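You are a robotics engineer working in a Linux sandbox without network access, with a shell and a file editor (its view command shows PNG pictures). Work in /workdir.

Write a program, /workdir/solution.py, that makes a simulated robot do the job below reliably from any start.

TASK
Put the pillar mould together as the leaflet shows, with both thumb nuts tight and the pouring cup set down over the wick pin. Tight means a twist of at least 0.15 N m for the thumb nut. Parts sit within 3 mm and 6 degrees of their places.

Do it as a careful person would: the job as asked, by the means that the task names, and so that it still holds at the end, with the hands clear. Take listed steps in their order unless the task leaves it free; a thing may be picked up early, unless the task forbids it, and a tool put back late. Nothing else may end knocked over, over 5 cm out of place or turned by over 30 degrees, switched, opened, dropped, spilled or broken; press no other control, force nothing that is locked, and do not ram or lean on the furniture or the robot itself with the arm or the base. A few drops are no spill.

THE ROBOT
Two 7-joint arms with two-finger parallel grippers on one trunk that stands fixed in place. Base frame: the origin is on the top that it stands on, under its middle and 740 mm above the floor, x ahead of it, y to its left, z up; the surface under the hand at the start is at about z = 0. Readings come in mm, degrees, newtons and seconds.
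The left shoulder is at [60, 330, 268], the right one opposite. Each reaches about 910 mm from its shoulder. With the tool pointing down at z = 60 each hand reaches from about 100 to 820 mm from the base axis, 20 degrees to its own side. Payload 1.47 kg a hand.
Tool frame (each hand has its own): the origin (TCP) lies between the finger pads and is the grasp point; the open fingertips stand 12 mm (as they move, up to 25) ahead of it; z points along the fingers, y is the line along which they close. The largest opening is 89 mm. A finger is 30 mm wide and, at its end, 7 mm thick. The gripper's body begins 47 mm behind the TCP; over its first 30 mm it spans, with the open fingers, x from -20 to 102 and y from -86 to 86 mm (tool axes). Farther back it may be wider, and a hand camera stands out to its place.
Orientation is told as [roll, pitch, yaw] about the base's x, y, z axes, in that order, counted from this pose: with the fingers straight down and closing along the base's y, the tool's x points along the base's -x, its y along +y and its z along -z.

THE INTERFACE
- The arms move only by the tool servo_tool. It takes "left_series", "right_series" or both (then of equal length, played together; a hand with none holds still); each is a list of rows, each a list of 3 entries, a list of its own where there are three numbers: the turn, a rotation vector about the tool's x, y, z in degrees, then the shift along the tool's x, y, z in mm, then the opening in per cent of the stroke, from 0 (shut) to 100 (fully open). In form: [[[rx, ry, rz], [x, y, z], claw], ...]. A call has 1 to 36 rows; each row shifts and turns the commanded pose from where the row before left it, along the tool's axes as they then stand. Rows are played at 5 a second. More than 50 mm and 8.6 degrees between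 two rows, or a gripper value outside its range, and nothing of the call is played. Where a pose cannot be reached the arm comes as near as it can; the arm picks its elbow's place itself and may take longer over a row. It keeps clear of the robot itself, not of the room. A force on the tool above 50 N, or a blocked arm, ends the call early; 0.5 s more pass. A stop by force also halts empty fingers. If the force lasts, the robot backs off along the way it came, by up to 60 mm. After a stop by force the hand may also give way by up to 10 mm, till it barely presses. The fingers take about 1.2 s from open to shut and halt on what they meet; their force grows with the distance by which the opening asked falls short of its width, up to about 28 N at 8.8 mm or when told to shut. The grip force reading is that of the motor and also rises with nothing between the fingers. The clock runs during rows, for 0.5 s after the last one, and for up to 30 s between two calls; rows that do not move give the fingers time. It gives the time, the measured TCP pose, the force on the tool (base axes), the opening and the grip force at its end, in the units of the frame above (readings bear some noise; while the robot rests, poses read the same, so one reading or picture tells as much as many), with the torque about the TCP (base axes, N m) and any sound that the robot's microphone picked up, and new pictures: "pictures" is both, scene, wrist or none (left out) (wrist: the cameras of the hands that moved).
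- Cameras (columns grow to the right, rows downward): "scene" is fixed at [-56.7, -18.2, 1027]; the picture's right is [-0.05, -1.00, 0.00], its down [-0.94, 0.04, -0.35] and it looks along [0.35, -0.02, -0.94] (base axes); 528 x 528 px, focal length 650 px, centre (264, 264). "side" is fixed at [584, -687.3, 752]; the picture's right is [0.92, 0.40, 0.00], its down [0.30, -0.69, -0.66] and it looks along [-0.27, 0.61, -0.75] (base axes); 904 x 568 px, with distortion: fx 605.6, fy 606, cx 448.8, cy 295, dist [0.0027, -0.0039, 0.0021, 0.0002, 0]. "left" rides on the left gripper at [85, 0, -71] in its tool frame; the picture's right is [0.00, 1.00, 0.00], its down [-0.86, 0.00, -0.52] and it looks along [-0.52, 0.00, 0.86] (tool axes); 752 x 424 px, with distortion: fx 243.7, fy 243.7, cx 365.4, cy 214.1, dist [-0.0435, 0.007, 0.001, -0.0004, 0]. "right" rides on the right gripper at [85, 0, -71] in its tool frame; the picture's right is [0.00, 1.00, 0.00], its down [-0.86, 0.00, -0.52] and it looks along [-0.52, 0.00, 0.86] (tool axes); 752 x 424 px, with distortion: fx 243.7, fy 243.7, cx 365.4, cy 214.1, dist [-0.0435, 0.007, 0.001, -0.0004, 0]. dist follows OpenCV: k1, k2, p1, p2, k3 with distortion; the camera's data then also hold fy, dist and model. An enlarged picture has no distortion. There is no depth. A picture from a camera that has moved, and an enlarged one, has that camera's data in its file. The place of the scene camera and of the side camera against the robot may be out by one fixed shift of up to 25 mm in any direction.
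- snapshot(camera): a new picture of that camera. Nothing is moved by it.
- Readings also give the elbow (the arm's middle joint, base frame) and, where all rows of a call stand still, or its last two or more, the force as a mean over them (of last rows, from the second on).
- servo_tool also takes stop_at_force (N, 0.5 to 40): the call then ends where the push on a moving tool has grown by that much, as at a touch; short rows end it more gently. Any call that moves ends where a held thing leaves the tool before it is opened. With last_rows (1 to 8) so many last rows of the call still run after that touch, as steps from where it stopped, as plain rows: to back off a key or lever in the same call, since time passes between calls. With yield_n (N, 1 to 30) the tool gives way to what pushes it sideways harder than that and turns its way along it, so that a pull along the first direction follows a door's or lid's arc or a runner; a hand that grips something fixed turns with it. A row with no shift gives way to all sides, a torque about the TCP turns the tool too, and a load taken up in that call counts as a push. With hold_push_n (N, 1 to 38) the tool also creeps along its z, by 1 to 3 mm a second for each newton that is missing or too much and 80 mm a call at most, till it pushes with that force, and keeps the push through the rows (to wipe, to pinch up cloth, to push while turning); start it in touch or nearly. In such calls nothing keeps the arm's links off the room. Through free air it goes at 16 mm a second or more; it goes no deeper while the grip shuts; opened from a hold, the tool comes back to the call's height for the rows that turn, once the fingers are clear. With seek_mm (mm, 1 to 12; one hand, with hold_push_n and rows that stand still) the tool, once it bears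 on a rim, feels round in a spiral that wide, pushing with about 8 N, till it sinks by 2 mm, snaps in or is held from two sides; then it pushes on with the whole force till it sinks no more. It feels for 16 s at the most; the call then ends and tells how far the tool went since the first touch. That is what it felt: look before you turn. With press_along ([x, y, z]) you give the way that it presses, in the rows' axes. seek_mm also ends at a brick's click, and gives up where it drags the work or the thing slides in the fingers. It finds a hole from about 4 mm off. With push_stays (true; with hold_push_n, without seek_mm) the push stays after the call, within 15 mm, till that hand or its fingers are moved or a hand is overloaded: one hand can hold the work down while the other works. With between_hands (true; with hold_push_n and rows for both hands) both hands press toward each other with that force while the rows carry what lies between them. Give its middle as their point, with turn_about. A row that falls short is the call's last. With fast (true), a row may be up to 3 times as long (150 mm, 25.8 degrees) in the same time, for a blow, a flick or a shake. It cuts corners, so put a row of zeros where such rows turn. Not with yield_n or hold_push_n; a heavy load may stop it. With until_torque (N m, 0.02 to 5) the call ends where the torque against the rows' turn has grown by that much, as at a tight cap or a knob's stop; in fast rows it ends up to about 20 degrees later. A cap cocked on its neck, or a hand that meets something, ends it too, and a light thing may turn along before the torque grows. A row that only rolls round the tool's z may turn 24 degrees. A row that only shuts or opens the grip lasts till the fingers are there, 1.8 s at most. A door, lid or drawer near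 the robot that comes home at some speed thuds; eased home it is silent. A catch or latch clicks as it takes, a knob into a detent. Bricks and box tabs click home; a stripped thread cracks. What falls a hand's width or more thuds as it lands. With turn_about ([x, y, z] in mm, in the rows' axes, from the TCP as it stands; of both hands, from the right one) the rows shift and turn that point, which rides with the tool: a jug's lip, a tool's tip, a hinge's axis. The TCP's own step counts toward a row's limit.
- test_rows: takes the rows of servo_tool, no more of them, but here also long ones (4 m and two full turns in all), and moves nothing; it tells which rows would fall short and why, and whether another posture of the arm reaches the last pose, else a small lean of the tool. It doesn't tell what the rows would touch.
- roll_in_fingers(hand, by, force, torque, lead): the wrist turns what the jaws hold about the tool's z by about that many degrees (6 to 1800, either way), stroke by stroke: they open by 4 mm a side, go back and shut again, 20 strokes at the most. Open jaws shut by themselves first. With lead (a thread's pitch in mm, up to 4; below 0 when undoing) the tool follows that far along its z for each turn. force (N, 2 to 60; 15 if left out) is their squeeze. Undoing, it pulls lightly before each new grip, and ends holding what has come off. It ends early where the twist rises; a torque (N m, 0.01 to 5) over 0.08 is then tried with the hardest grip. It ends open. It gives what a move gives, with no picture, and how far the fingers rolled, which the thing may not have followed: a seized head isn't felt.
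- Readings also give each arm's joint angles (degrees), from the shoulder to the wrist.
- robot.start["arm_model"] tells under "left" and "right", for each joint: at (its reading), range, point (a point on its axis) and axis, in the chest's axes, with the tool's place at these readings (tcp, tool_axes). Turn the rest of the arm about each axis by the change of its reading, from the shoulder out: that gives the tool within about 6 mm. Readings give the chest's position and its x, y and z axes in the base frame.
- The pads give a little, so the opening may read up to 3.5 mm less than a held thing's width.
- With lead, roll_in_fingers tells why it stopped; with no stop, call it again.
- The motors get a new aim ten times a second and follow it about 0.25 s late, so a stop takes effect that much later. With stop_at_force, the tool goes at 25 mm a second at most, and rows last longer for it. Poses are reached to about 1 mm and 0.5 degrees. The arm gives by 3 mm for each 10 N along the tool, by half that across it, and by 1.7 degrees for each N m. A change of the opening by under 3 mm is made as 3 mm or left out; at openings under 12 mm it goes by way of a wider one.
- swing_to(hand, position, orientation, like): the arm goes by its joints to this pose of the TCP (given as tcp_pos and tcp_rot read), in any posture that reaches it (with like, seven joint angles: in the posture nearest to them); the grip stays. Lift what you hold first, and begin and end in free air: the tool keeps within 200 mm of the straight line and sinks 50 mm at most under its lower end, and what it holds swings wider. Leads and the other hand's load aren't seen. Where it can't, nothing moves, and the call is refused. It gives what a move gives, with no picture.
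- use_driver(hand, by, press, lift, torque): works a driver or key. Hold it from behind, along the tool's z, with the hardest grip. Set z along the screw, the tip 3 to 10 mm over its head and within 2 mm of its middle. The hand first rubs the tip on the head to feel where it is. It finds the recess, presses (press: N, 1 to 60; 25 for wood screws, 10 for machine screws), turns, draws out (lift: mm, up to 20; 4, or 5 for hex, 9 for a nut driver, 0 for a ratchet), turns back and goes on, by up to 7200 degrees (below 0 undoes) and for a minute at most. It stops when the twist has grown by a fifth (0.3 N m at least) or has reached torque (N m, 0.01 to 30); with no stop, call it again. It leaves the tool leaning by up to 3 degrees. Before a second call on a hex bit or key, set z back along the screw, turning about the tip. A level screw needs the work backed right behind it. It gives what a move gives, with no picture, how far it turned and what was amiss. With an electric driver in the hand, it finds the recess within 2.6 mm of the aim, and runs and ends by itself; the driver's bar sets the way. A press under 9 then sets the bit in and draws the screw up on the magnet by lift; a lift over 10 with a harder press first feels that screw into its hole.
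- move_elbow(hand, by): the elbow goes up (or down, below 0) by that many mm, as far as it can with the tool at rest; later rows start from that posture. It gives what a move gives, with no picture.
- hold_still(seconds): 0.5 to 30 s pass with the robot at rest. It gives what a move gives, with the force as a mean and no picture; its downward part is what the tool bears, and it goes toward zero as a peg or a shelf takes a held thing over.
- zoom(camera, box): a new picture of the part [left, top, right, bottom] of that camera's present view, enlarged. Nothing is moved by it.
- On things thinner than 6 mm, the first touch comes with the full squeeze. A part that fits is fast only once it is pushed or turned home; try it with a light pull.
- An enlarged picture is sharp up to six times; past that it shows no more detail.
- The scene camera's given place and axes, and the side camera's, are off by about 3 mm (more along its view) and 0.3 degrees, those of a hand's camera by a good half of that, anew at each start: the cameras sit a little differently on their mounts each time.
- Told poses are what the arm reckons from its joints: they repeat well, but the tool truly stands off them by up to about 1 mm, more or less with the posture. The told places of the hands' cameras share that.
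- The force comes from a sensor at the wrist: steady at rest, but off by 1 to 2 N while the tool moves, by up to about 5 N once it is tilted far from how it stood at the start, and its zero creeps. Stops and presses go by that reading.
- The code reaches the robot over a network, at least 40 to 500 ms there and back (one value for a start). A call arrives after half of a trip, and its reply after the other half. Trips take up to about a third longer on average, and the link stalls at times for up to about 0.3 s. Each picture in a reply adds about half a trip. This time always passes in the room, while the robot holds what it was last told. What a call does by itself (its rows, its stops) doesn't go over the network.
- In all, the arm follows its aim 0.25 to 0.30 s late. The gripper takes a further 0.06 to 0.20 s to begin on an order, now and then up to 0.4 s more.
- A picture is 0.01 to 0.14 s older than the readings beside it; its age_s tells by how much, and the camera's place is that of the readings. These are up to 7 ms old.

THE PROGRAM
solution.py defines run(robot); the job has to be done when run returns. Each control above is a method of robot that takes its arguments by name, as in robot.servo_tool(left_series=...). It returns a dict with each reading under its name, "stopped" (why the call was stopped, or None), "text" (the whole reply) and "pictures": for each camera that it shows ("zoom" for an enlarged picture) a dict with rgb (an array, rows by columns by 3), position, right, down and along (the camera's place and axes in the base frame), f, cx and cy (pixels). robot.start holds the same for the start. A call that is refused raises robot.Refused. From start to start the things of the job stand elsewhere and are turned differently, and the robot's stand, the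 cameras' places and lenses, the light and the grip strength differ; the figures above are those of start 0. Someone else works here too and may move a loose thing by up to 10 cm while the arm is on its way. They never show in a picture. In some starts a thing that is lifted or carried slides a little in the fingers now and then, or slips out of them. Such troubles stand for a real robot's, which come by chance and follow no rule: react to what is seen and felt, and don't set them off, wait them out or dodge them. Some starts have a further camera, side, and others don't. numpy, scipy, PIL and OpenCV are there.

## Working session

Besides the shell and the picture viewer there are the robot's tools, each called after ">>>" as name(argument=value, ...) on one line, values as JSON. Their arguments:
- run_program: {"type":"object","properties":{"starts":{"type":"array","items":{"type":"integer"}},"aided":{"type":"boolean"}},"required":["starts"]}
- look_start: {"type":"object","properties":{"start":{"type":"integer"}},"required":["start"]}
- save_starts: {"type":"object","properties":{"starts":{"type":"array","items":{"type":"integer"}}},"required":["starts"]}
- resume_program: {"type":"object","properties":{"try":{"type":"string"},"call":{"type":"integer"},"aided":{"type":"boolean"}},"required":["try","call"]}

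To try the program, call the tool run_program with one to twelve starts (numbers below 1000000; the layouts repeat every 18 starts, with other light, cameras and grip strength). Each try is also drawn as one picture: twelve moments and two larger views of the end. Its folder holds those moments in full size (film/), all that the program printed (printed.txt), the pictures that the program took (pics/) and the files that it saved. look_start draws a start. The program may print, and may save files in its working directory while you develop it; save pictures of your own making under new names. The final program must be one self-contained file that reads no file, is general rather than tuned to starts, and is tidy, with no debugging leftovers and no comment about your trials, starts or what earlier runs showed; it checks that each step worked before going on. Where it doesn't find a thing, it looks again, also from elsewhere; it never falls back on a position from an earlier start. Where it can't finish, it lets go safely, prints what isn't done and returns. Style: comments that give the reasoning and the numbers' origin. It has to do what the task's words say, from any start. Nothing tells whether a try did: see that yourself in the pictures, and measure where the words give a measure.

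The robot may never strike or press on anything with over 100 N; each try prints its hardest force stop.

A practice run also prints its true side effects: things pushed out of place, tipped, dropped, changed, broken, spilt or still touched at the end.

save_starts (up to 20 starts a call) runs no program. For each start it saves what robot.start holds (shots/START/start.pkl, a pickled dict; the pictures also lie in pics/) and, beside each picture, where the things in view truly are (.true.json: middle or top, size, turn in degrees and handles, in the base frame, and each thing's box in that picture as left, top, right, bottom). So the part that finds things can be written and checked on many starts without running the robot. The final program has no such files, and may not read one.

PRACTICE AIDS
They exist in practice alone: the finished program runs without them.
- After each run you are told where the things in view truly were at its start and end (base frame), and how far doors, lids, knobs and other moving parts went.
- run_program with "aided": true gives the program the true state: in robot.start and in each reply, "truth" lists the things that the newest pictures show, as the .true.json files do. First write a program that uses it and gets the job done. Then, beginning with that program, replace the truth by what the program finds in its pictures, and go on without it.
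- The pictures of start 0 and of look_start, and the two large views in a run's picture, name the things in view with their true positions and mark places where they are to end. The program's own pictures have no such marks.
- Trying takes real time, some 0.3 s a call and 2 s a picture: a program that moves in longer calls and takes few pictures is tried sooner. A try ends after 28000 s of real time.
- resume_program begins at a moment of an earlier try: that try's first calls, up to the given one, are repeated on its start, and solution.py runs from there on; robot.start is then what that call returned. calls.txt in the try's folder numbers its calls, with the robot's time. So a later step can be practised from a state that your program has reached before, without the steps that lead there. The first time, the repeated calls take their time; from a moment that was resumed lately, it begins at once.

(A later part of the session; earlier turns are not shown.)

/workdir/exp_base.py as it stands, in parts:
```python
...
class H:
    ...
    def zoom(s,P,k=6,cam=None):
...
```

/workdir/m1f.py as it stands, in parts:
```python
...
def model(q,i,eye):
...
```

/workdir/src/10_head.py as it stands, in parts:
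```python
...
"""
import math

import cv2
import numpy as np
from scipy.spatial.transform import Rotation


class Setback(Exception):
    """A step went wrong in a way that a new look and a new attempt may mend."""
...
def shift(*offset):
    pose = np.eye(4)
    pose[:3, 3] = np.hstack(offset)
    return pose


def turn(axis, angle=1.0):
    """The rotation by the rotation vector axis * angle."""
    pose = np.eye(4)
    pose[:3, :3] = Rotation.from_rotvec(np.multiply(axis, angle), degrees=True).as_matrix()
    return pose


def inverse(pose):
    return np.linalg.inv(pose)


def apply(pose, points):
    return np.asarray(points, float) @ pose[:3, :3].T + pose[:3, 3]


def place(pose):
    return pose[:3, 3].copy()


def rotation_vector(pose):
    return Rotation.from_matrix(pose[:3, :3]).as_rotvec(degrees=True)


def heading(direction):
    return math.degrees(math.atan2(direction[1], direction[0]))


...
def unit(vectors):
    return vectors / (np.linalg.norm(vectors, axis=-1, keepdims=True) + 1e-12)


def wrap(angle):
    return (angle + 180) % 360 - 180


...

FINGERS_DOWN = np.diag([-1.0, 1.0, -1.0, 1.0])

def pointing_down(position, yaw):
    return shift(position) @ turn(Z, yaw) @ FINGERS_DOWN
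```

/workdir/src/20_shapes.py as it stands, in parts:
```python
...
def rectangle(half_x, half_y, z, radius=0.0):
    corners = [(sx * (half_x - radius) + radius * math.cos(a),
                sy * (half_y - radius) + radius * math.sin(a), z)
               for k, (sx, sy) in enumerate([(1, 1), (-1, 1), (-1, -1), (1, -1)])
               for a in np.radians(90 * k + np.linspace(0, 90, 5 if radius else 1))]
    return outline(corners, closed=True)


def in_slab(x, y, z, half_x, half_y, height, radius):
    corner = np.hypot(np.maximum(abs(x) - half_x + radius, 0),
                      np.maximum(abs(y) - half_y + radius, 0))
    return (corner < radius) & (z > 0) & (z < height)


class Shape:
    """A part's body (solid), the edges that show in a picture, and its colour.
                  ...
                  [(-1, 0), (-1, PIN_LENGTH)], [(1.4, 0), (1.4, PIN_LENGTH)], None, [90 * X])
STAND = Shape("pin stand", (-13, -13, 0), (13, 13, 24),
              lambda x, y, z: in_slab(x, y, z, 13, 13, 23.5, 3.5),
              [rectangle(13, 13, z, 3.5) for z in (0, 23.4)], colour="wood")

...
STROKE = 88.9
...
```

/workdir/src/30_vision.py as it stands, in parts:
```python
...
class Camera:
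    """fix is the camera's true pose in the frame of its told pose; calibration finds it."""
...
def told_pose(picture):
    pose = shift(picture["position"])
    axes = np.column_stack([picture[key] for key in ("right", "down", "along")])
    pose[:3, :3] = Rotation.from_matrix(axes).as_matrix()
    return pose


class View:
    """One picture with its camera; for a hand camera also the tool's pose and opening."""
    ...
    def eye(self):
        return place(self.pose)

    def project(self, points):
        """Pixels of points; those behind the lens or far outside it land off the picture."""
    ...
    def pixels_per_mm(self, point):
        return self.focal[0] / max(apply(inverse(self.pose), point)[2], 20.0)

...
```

```bash
cd /workdir; head -48 runs/005_start0/printed.txt | cut -c1-420
```

```text
dict_keys(['stopped', 'text', 'every row is in reach', 'truth', 'pictures'])
every row is in reach
left hand would fall short: row 1, 2, 3 (row 1: joint 7 at its end (1 is at the shoulder); short by 0.0 mm and 39.0 degrees; no clear posture reaches the last pose from here)
elbow right t 2.2 [399.6, -233.8, 279.8] [-0.1, 0.0, 0.0] cmd [ 399.6 -233.9  280. ] q [39.9, -26.2, -20.1, 131.8, -9.2, 73.2, -155.6] el [6.1, -398.0, 552.9] F [0.2, 0.1, 0.1] T [-0.02, 0.03, 0.0] w 88.7 0.1 None
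     ['right hand out of reach, approached as far as the arm can: row 1']
swing right t 6.2 [399.5, -300.0, 330.3] [0.1, 0.1, -170.1] cmd [ 399.6 -233.9  280. ] q [4.2, -27.0, 0.7, 125.9, 0.3, 81.0, -5.1] el [-26.0, -335.8, 552.9] F [0.2, 0.2, 0.0] T [-0.03, 0.03, 0.0] w 88.7 0.0 None
swing left t 10.3 [400.1, 230.5, 330.2] [0.1, 0.0, 170.2] cmd [454.4  85.6 276.2] q [14.2, -24.2, 1.7, 123.6, 0.8, 80.6, 5.7] el [-10.1, 345.8, 557.0] F [-0.1, -0.1, -0.4] T [0.03, -0.01, 0.0] w 88.7 0.1 None
 right t 13.0 [399.2, -179.0, 99.8] [-0.2, 0.0, -170.1] cmd [ 400. -180.  100.] q [10.3, -6.5, 13.7, 147.5, 2.7, 38.7, 12.0] el [74.9, -315.3, 564.9] F [0.1, 0.1, 0.0] T [-0.01, 0.02, 0.0] w 0.0 22.7 None
     ["right joints allow a turn about the tool's z of: [160.0, -190.0]"]
 right t 14.7 [399.5, -179.7, 44.4] [-0.2, -0.2, -170.1] cmd [ 400. -180.   45.] q [9.9, 3.0, 13.7, 149.2, -1.1, 28.0, 14.6] el [123.0, -306.0, 557.9] F [0.1, 0.0, 0.0] T [0.01, 0.02, 0.0] w 0.0 23.2 None
     ["right joints allow a turn about the tool's z of: [160.0, -190.0]"]
touch5 right t 16.4 [399.6, -179.7, 33.2] [-0.2, -0.2, -170.0] cmd [ 399.6 -179.7   33.2] q [10.0, 5.1, 13.4, 149.3, -2.3, 25.9, 15.5] el [134.0, -304.8, 554.9] F [-0.2, 0.1, 1.2] T [-0.02, 0.03, 0.0] w 0.0 22.0 stopped in row 4 (right hand): the force on the tool changed by as much as was asked; the commanded pose now lies on the row's line, as far along as the tool got
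     ["right joints allow a turn about the tool's z of: [160.0, -190.0]", "stopped in row 4 (right hand): the force on the tool changed by as much as was asked; the commanded pose now lies on the row's line, as far along as the tool got"]
still right t 17.7 [399.6, -179.7, 33.2] [-0.1, -0.2, -170.1] cmd [ 399.6 -179.7   33.2] q [10.0, 5.1, 13.4, 149.3, -2.3, 25.9, 15.5] el [134.0, -304.8, 554.9] F [-0.2, 0.0, 0.8] T [-0.01, 0.03, 0.0] w 0.0 22.7 None
 right t 19.1 [399.5, -179.8, 39.9] [-0.2, -0.2, -170.1] cmd [ 400. -180.   40.] q [9.9, 3.8, 13.6, 149.3, -1.6, 27.1, 14.9] el [127.1, -306.1, 557.0] F [0.1, 0.2, 0.1] T [-0.02, 0.01, 0.0] w 0.0 22.7 None
     ["right joints allow a turn about the tool's z of: [160.0, -190.0]"]
touch1 right t 21.7 [399.8, -179.6, 33.2] [-0.2, -0.2, -170.1] cmd [ 399.8 -179.6   33.2] q [10.0, 5.1, 13.4, 149.3, -2.3, 25.8, 15.5] el [133.9, -305.1, 555.1] F [0.3, 0.2, 0.1] T [-0.02, 0.0, 0.0] w 0.0 22.7 stopped in row 9 (right hand): the force on the tool changed by as much as was asked; the commanded pose now lies on the row's line, as far along as the tool got
     ["right joints allow a turn about the tool's z of: [160.0, -190.0]", "stopped in row 9 (right hand): the force on the tool changed by as much as was asked; the commanded pose now lies on the row's line, as far along as the tool got"]
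still right t 23.0 [399.7, -179.6, 33.2] [-0.2, -0.2, -170.1] cmd [ 399.8 -179.6   33.2] q [10.0, 5.1, 13.4, 149.3, -2.3, 25.9, 15.5] el [133.9, -305.1, 555.1] F [0.2, 0.2, 0.0] T [-0.03, 0.02, 0.0] w 0.0 22.7 None
 right t 24.4 [399.6, -179.9, 40.0] [-0.2, -0.2, -170.1] cmd [ 400. -180.   40.] q [9.9, 3.8, 13.6, 149.3, -1.5, 27.2, 14.9] el [127.0, -305.8, 557.1] F [0.1, 0.2, 0.1] T [-0.02, 0.01, -0.01] w 0.0 23.1 None
     ["right joints allow a turn about the tool's z of: [160.0, -190.0]"]
touch2 right t 26.3 [400.2, -180.0, 33.2] [-0.2, -0.2, -170.1] cmd [ 400.2 -180.    33.2] q [9.9, 5.1, 13.4, 149.3, -2.3, 25.8, 15.4] el [133.9, -305.2, 555.0] F [0.5, 0.0, 0.3] T [0.02, 0.02, 0.0] w 0.0 22.6 stopped in row 5 (right hand): the force on the tool changed by as much as was asked; the commanded pose now lies on the row's line, as far along as the tool got
     ["right joints allow a turn about the tool's z of: [160.0, -190.0]", "stopped in row 5 (right hand): the force on the tool changed by as much as was asked; the commanded pose now lies on the row's line, as far along as the tool got"]
still right t 27.6 [400.1, -180.0, 33.2] [-0.2, -0.2, -170.1] cmd [ 400.2 -180.    33.2] q [9.9, 5.1, 13.4, 149.3, -2.3, 25.8, 15.4] el [133.9, -305.2, 555.0] F [0.2, -0.1, 0.4] T [0.02, 0.01, 0.0] w 0.0 23.0 None
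push8 right t 30.5 [400.1, -180.0, 33.1] [-0.1, -0.1, -170.1] cmd [ 400.2 -180.    33.2] q [10.0, 5.1, 13.4, 149.3, -2.4, 25.8, 15.5] el [133.9, -305.2, 555.0] F [-3.3, -1.4, 8.1] T [0.0, 0.04, 0.0] w 0.0 21.8 None
     ["right joints allow a turn about the tool's z of: [160.0, -230.0]"]
after right t 32.0 [400.1, -180.0, 33.1] [-0.1, -0.1, -170.1] cmd [ 400.2 -180.    33.2] q [10.0, 5.1, 13.4, 149.3, -2.4, 25.8, 15.5] el [133.9, -305.2, 555.0] F [-3.4, -1.5, 8.2] T [0.01, 0.03, -0.01] w 0.0 21.8 None
     ["right joints allow a turn about the tool's z of: [160.0, -230.0]"]
push15 yield right t 34.8 [400.1, -180.0, 33.1] [-0.2, 0.1, -170.1] cmd [ 400.2 -180.    33.2] q [10.0, 5.1, 13.4, 149.5, -2.4, 25.5, 15.5] el [133.9, -305.2, 555.0] F [-1.6, -1.5, 14.9] T [-0.05, 0.16, 0.02] w 0.0 21.9 None
     ["right joints allow a turn about the tool's z of: [160.0, -230.0]"]
after right t 35.9 [396.8, -181.2, 35.3] [-0.2, -0.2, -170.0] cmd [ 400.2 -180.    33.2] q [9.9, 4.2, 13.5, 150.0, -1.8, 26.1, 15.0] el [129.0, -305.1, 557.1] F [0.2, 0.1, 0.0] T [0.0, 0.03, 0.0] w 0.0 22.8 None
     ["right joints allow a turn about the tool's z of: [160.0, -190.0]"]
yield down right t 37.4 [397.1, -181.2, 33.4] [-0.1, -0.2, -170.0] cmd [ 397.1 -181.2   33.4] q [9.9, 4.7, 13.5, 149.9, -2.1, 25.8, 15.2] el [131.9, -305.1, 556.0] F [-0.5, -0.3, 1.0] T [0.0, 0.02, 0.0] w 0.0 22.1 stopped in row 4 (right hand): the force on the tool changed by as much as was asked; the commanded pose now lies on the row's line, as far along as the tool got
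     ["right joints allow a turn about the tool's z of: [160.0, -190.0]", "stopped in row 4 (right hand): the force on the tool changed by as much as was asked; the commanded pose now lies on the row's line, as far along as the tool got"]
 right t 39.9 [399.6, -180.1, 200.2] [-0.2, -0.2, -170.1] cmd [ 400. -180.  200.] q [10.4, -17.5, 12.5, 139.1, 4.6, 58.2, 10.0] el [20.0, -326.0, 563.0] F [0.0, -0.1, 0.0] T [0.02, -0.01, 0.01] w 0.0 23.1 None
     ["right joints allow a turn about the tool's z of: [210.0, -190.0]"]
free1 right t 42.8 [399.9, -180.1, 189.6] [-0.2, -0.2, -170.0] cmd [ 400. -180.  190.] q [10.4, -16.6, 12.7, 140.2, 4.6, 56.3, 10.1] el [24.2, -325.0, 562.9] F [0.1, -0.2, 0.1] T [0.04, 0.01, 0.01] w 0.0 22.8 None
     ["right joints allow a turn about the tool's z of: [210.0, -190.0]"]
free2 right t 45.7 [399.4, -180.0, 179.6] [-0.2, -0.2, -170.1] cmd [ 400. -180.  180.] q [10.4, -15.8, 12.8, 141.2, 4.5, 54.4, 10.2] el [28.0, -324.0, 564.0] F [0.0, -0.1, 0.1] T [0.02, 0.0, 0.0] w 0.0 22.6 None
     ["right joints allow a turn about the tool's z of: [210.0, -190.0]"]
free3 right t 48.5 [400.0, -179.8, 169.2] [-0.2, -0.2, -170.1] cmd [ 400. -180.  170.] q [10.4, -14.8, 13.0, 142.1, 4.4, 52.5, 10.3] el [33.2, -322.9, 564.2] F [0.1, 0.0, -0.1] T [0.01, 0.01, 0.01] w 0.0 22.8 None
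     ["right joints allow a turn about the tool's z of: [210.0, -190.0]"]
free4 right t 51.4 [400.0, -180.1, 160.1] [-0.2, -0.2, -170.1] cmd [ 400. -180.  160.] q [10.4, -13.9, 13.1, 143.0, 4.3, 50.8, 10.4] el [38.0, -322.2, 564.9] F [0.1, -0.3, 0.0] T [0.05, 0.01, 0.01] w 0.0 22.7 None
     ["right joints allow a turn about the tool's z of: [170.0, -190.0]"]
roll right t 53.8 [400.1, -180.0, 160.2] [-0.2, -0.2, -170.1] cmd [ 400. -180.  160.] q [10.4, -13.9, 13.1, 143.0, 4.3, 50.8, 10.4] el [38.0, -322.2, 564.9] F [0.2, -0.2, 0.0] T [0.03, 0.03, 0.01] w 0.0 22.4 the jaws are shut, and hold nothing
     ['fingers rolled: 0.0', 'strokes: 0', 'stopped: the jaws are shut, and hold nothing']
dict_keys(['stopped', 'text', 't', 'left_tcp_pos', 'left_tcp_rot', 'left_ft_force', 'left_mean force', 'left_torque', 'left_width', 'left_gripper_force', 'left_joint angles', 'left_elbow', 'right_tcp_pos', 'right_tcp_rot', 'right_ft_force', 'right_mean force', 'right_torque', 'right_width', 'right_gripper_force', 'right_joint angles', 'right_elbow', 'chest position', 'chest axes', 'fingers rolled', 'strokes', 'truth'
```

```bash
cd /workdir
python3 - <<'EOF'
import re
p='/workdir/src/10_head.py'; s=open(p).read()
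s=s.replace('''    pose[:3, :3] = Rotation.from_rotvec(np.multiply(axis, angle), degrees=True).as_matrix()
''','''    pose[:3, :3] = cv2.Rodrigues(np.multiply(axis, math.radians(angle)))[0]
''')
s=s.replace('''import math

import cv2
import numpy as np
from scipy.spatial.transform import Rotation
''','''import itertools
import math

import cv2
import numpy as np
from scipy.spatial import cKDTree
from scipy.spatial.transform import Rotation
''')
s=s.replace('''FINGERS_DOWN = np.diag''','''def from_axes(position, x, y, z):
    pose = shift(position)
    pose[:3, :3] = Rotation.from_matrix(np.column_stack([x, y, z])).as_matrix()
    return pose


def apart(a, b):
    """The distance and the angle between two poses."""
    return np.linalg.norm(place(a) - place(b)), np.linalg.norm(rotation_vector(inverse(a) @ b))


FINGERS_DOWN = np.diag''')
open(p,'w').write(s)
p='/workdir/src/30_vision.py'; s=open(p).read()
s=s.replace('''    pose = shift(picture["position"])
    axes = np.column_stack([picture[key] for key in ("right", "down", "along")])
    pose[:3, :3] = Rotation.from_matrix(axes).as_matrix()
    return pose
''','''    return from_axes(*(picture[key] for key in ("position", "right", "down", "along")))
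''')
open(p,'w').write(s)
p='/workdir/src/20_shapes.py'; s=open(p).read()
s=s.replace('''STAND = Shape("pin stand", (-13, -13, 0), (13, 13, 24),
              lambda x, y, z: in_slab(x, y, z, 13, 13, 23.5, 3.5),
              [rectangle(13, 13, z, 3.5) for z in (0, 23.4)], colour="wood")''','''STAND = Shape("pin stand", (-15, -15, 0), (15, 15, 24),
              lambda x, y, z: in_slab(x, y, z, 15, 15, 23.5, 3.5),
              [rectangle(15, 15, z, 3.5) for z in (0, 23.4)], colour="wood")''')
open(p,'w').write(s)
EOF
cat > src/40_motion.py <<'EOF'
# ----------------------------------------------------------------------------------------
# Arms and hands
# ----------------------------------------------------------------------------------------

class Arm:
    """An arm's kinematics, from the model that the robot gives of it."""

    # A wall may stand 200 mm beside a shoulder (y = 330); the elbow's housing is 115 mm thick.
    ELBOW_SPREAD = 400.0
    JOINT_MARGIN = 8.0

    def __init__(self, model, chest):
        self.at, self.range = np.array(model["at"]), np.array(model["range"])
        self.points = apply(chest, model["point"])
        self.axes = unit(np.array(model["axis"]) @ chest[:3, :3].T)
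        self.tool = chest @ from_axes(model["tcp"], *model["tool_axes"])
        self.shoulder = self.points[0]

    def forward(self, joints):
        """The tool's pose, and a point on each joint's axis and that axis."""
        pose, points, axes = np.eye(4), [], []
        for point, axis, angle in zip(self.points, self.axes, joints - self.at):
            points.append(pose[:3, :3] @ point + pose[:3, 3])
            axes.append(pose[:3, :3] @ axis)
            step = turn(axis, angle)
            step[:3, 3] = point - step[:3, :3] @ point
            pose = pose @ step
        return pose @ self.tool, np.array(points), np.array(axes)

    def solve(self, tool, seed, fixed=()):
        """The joints that reach the pose with the least change from seed, as rows do; or None."""
        joints, lever = np.array(seed, float), 300.0  # mm that count as much as one radian
        for _ in range(25):
            pose, points, axes = self.forward(joints)
            twist = cv2.Rodrigues(tool[:3, :3] @ pose[:3, :3].T)[0].ravel()
            error = np.r_[place(tool) - place(pose), lever * twist]
            if np.linalg.norm(error) < 0.5:
                return joints
            jacobian = np.r_[np.cross(axes, place(pose) - points).T, lever * axes.T]
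            jacobian[:, list(fixed)] = 0
            step = np.degrees(jacobian.T @ np.linalg.solve(jacobian @ jacobian.T + 100 * np.eye(6),
                                                           error))
            joints += step * min(1, 30 / abs(step).max())
        return None

    def follow(self, joints, goal):
        """The joints after a straight move to goal; None if the arm may not go that way."""
        for tool in straight(self.forward(joints)[0], goal, 40, 15):
            joints = self.solve(tool, joints)
            if joints is None or not self.allows(joints):
                return None
        return joints

    def slack(self, joints):
        """Degrees left to the nearest joint's end."""
        return np.minimum(joints - self.range[:, 0], self.range[:, 1] - joints).min()

    def allows(self, joints):
        spheres = self.spheres(joints)
        # The forearm's corner is 30 mm slimmer than the elbow.
        spread = max(abs(spheres[3, 1]), abs(spheres[4, 1]) - 30)
        return self.slack(joints) > self.JOINT_MARGIN and spread < self.ELBOW_SPREAD

    def spheres(self, joints):
        """The links as rows of (x, y, z, radius): shoulder to elbow (3), corner (4) to flange."""
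        tool, points, axes = self.forward(joints)
        corner = points[4] + axes[4] * ((points[3] - points[4]) @ axes[4])
        centres = np.vstack([np.linspace(points[0], points[3], 4), np.linspace(corner, points[4], 5),
                             apply(tool, [(0, 0, -330), (0, 0, -250)])])
        return np.c_[centres, [100, 85, 85, 100, 75, 60, 60, 70, 75, 55, 55]]

    def postures(self, tool):
        """Postures for a pose: with the elbow straight up first, then swung to the sides."""
        flange = apply(tool, (0, 0, -260)) - self.shoulder
        if np.linalg.norm(flange) > 720:  # upper arm 298, forearm 351, wrist 76
            return
        bearing = heading(flange) * np.sign(self.axes[0, 2])
        upright = tool[2, 2] < -0.95
        for swivel in (0, 15, -15, 35, -35):
            for wrist in [(0, 60)] if upright else [(0, 60), (80, 60), (-80, 60), (0, -40)]:
                joints = self.solve(tool, [bearing, -10, swivel, 120, *wrist, 0], fixed=[2])
                if joints is not None:
                    joints[[0, 4, 6]] = wrap(joints[[0, 4, 6]])
                    if self.allows(joints):
                        yield joints


def straight(start, goal, step, angle):
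    """Poses along the straight line to goal, at most step mm and angle degrees apart."""
    way, twist = place(goal) - place(start), rotation_vector(inverse(start) @ goal)
    count = max(1, math.ceil(max(np.linalg.norm(way) / step, np.linalg.norm(twist) / angle)))
    return [shift(way * k / count) @ start @ turn(twist, k / count) for k in range(1, count + 1)]


class Hand:
    """One arm with its gripper and camera: its newest readings and its simple moves."""

    def __init__(self, robot, name):
        start = robot.start
        self.robot, self.name, self.side = robot, name, 1 if name == "left" else -1
        self.arm = Arm(start["arm_model"][name],
                       from_axes(start["chest position"], *start["chest axes"]))
        self.read(start)
        self.aim = self.pose   # the commanded pose, from which rows count
        self.claw = 100.0
        self.load = None       # what it holds: a Load
        self.camera = Camera(name)
        self.lens = View(start["pictures"][name], self.camera)
        self.mount = inverse(self.pose) @ self.lens.told

    def read(self, reply):
        def reading(key):
            return np.array(reply[f"{self.name}_{key}"], float)

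        roll, pitch, yaw = reading("tcp_rot")
        self.pose = (shift(reading("tcp_pos")) @ turn(Z, yaw) @ turn(Y, pitch) @ turn(X, roll)
                     @ FINGERS_DOWN)
        self.joints, self.width = reading("joint angles"), float(reading("width"))
        self.force, self.torque = reading("ft_force"), reading("torque")
        self.stopped = reply["stopped"]
        return reply

    def series(self, poses):
        steps = [inverse(a) @ b for a, b in zip([self.aim, *poses], poses)]
        rows = [[rotation_vector(step).tolist(), place(step).tolist(), self.claw] for step in steps]
        return {f"{self.name}_series": rows}

    def play(self, poses, **options):
        """Go through the poses; False if a force ended the move early."""
        for first in range(0, len(poses), 36):
            reply = self.read(self.robot.servo_tool(**self.series(poses[first:first + 36]),
                                                    **options))
            fell_short = "out of reach" in reply["text"]
            self.aim = self.pose if self.stopped or fell_short else poses[first:first + 36][-1]
            if fell_short:
                raise Setback(f"the {self.name} arm fell short of a pose")
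            if self.stopped:
                return False
        return True

    def reaches(self, *poses):
        """Ask the robot whether straight moves through the poses are open to this arm."""
        return bool(self.robot.test_rows(**self.series(poses)).get("every row is in reach"))

    def move(self, goal):
        """A straight move through free air."""
        for _ in range(3):
            if not self.play(straight(self.aim, goal, 35, 7) + [goal]):
                raise Setback(f"the {self.name} hand was stopped: {self.stopped}")
            distance, angle = apart(self.pose, goal)
            if distance < 1.3 and angle < 0.8:  # the arm's own accuracy
                return
            self.aim = self.pose  # a push or a roll has moved the commanded pose

    def feel(self, goal, force, step=5.0):
        """A straight, slow move that ends at a touch; True if it got all the way."""
        return self.play(straight(self.aim, goal, step, 3), stop_at_force=force)

    def swing(self, goal, joints):
        yaw, pitch, roll = Rotation.from_matrix((goal @ FINGERS_DOWN)[:3, :3]).as_euler("ZYX", True)
        try:
            self.read(self.robot.swing_to(hand=self.name, position=place(goal).tolist(),
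                                          orientation=[roll, pitch, yaw], like=joints.tolist()))
        except self.robot.Refused as refusal:
            raise Setback(f"the {self.name} arm cannot swing there: {refusal}") from None
        self.aim = self.pose if self.stopped else goal
        if self.stopped:
            raise Setback(f"the {self.name} arm was stopped: {self.stopped}")

    def set_opening(self, width):
        self.claw = min(100.0, 100 * width / STROKE)
        self.play([self.aim])

    def view(self, picture):
        return View(picture, self.camera, told_pose(picture) @ inverse(self.mount), self.width,
                    self.lens.gain)

    def look_around(self):
        return self.view(self.robot.snapshot(camera=self.name)["pictures"][self.name])

    def look_at(self, points, margin):
        """An enlarged picture of the points, with margin mm around them."""
        self.lens.told = self.pose @ self.mount
        return self.view(enlarge(self.robot, self.lens, points, margin))
EOF
cat >> src/30_vision.py <<'EOF'
def enlarge(robot, view, points, margin):
    """Have the camera of a view enlarge the points, with margin mm around them."""
    points = np.reshape(points, (-1, 3))
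    pixels = np.clip(view.project(points), 0, view.size)
    low, high = pixels.min(0), pixels.max(0)
    size = high - low + 2 * margin * view.pixels_per_mm(points.mean(0))
    size = view.size * np.clip((size / view.size).max(), 1 / 6, 1)  # sharp up to six times
    corner = np.clip((low + high - size) / 2, 0, view.size - size)
    box = [int(value) for value in (*corner, *(corner + size))]
    return robot.zoom(camera=view.camera.name, box=box)["pictures"]["zoom"]


EOF
cat > /tmp/t.py <<'EOF'
import glob,time
exec(''.join(open(f).read() for f in sorted(glob.glob('/workdir/src/[1234]*.py'))))
import dev
np.set_printoptions(precision=1,suppress=True,linewidth=150)
class R: start=dev.start(0)
for n in('left','right'):
    h=Hand(R,n); print(h.mount.round(4)); print(h.arm.forward(h.joints)[0]-h.pose)
    for p,yaw in (((400,230*h.side,330),180),((193,333,95),180),((193,333,250),180),((251,164,250),180),((185,273,250),180),((363,-120,280),90),((167,145,250),180)):
        t=time.time(); q=next(h.arm.postures(pointing_down(p,yaw)),None); print(n,p,q,None if q is None else h.arm.spheres(q)[3],round(time.time()-t,3))
EOF
PYTHONPATH=. python3 /tmp/t.py
```

```text
Traceback (most recent call last):
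  File "/tmp/t.py", line 2, in <module>
    exec(''.join(open(f).read() for f in sorted(glob.glob('/workdir/src/[1234]*.py'))))
    ~~~~^^^^^^^^^^^^^^^^^^^^^^^^^^^^^^^^^^^^^^^^^^^^^^^^^^^^^^^^^^^^^^^^^^^^^^^^^^^^^^^
  File "<string>", line 11, in <module>
ModuleNotFoundError: No module named 'cv2'
```

```bash
cd /workdir; echo $PYTHONPATH; cp /tmp/t.py t2.py; python3 t2.py
```

```text
[[  0.   -0.9  -0.5  85.7]
 [  1.    0.    0.   -0.8]
 [ -0.   -0.5   0.9 -70.9]
 [  0.    0.    0.    1. ]]
[[-0.  -0.   0.   0.5]
 [-0.   0.   0.  -0.1]
 [-0.   0.   0.  -0.1]
 [ 0.   0.   0.   0. ]]
left (400, 230, 330) [ 16.4 -24.2   0.  123.7   0.   80.5  16.3] [ -9.5 350.1 556.9 100. ] 0.003
left (193, 333, 95) None None 0.01
left (193, 333, 250) [ -1.4 -77.5   0.  161.3   0.   96.2  -1.4] [-214.9  323.2  382.6  100. ] 0.002
left (251, 164, 250) [ 21.4 -47.7  15.  150.4  11.4  76.6  28.9] [-115.5  383.6  502.6  100. ] 0.003
left (185, 273, 250) [ -5.8 -80.1  15.  160.3  15.   99.2  -0.7] [-217.4  288.1  368.3  100. ] 0.003
left (363, -120, 280) [ 56.   12.7   0.   92.6   0.   74.7 -34. ] [124.4 233.9 542.4 100. ] 0.001
left (167, 145, 250) [  1.6 -73.7  35.  152.1  33.7  96.9  17.2] [-210.2  307.   391.4  100. ] 0.005
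[[ -0.   -0.9  -0.5  85.5]
 [  1.   -0.    0.    0.4]
 [ -0.   -0.5   0.9 -70.6]
 [  0.    0.    0.    1. ]]
[[ 0.   0.   0.  -0.4]
 [ 0.   0.   0.  -0.2]
 [-0.   0.  -0.   0.1]
 [ 0.   0.   0.   0. ]]
right (400, -230, 330) [ 16.4 -24.2   0.  123.7  -0.   80.5  16.4] [  -9.3 -350.5  556.8  100. ] 0.001
right (193, 333, 95) [78.6 49.7  0.  65.5 -0.  64.8 78.7] [110.6 -77.8 417.5 100. ] 0.002
right (193, 333, 250) [78.6 49.9  0.  39.7 -0.  90.4 78.7] [110.7 -77.2 416.6 100. ] 0.002
right (251, 164, 250) [ 68.8  10.7   0.  100.1  -0.   69.2  68.9] [  98.2 -231.2  546.2  100. ] 0.001
right (185, 273, 250) [78.3 29.2  0.  73.8 -0.  77.  78.3] [  98.3 -145.4  498.3  100. ] 0.001
right (363, -120, 280) [ 34.7 -21.1   0.  129.3   0.   71.8 124.7] [  13.5 -362.4  560.3  100. ] 0.002
right (167, 145, 250) [ 77.3   2.5   0.  110.3  -0.   67.1  77.3] [  74.3 -266.4  558.5  100. ] 0.002
```

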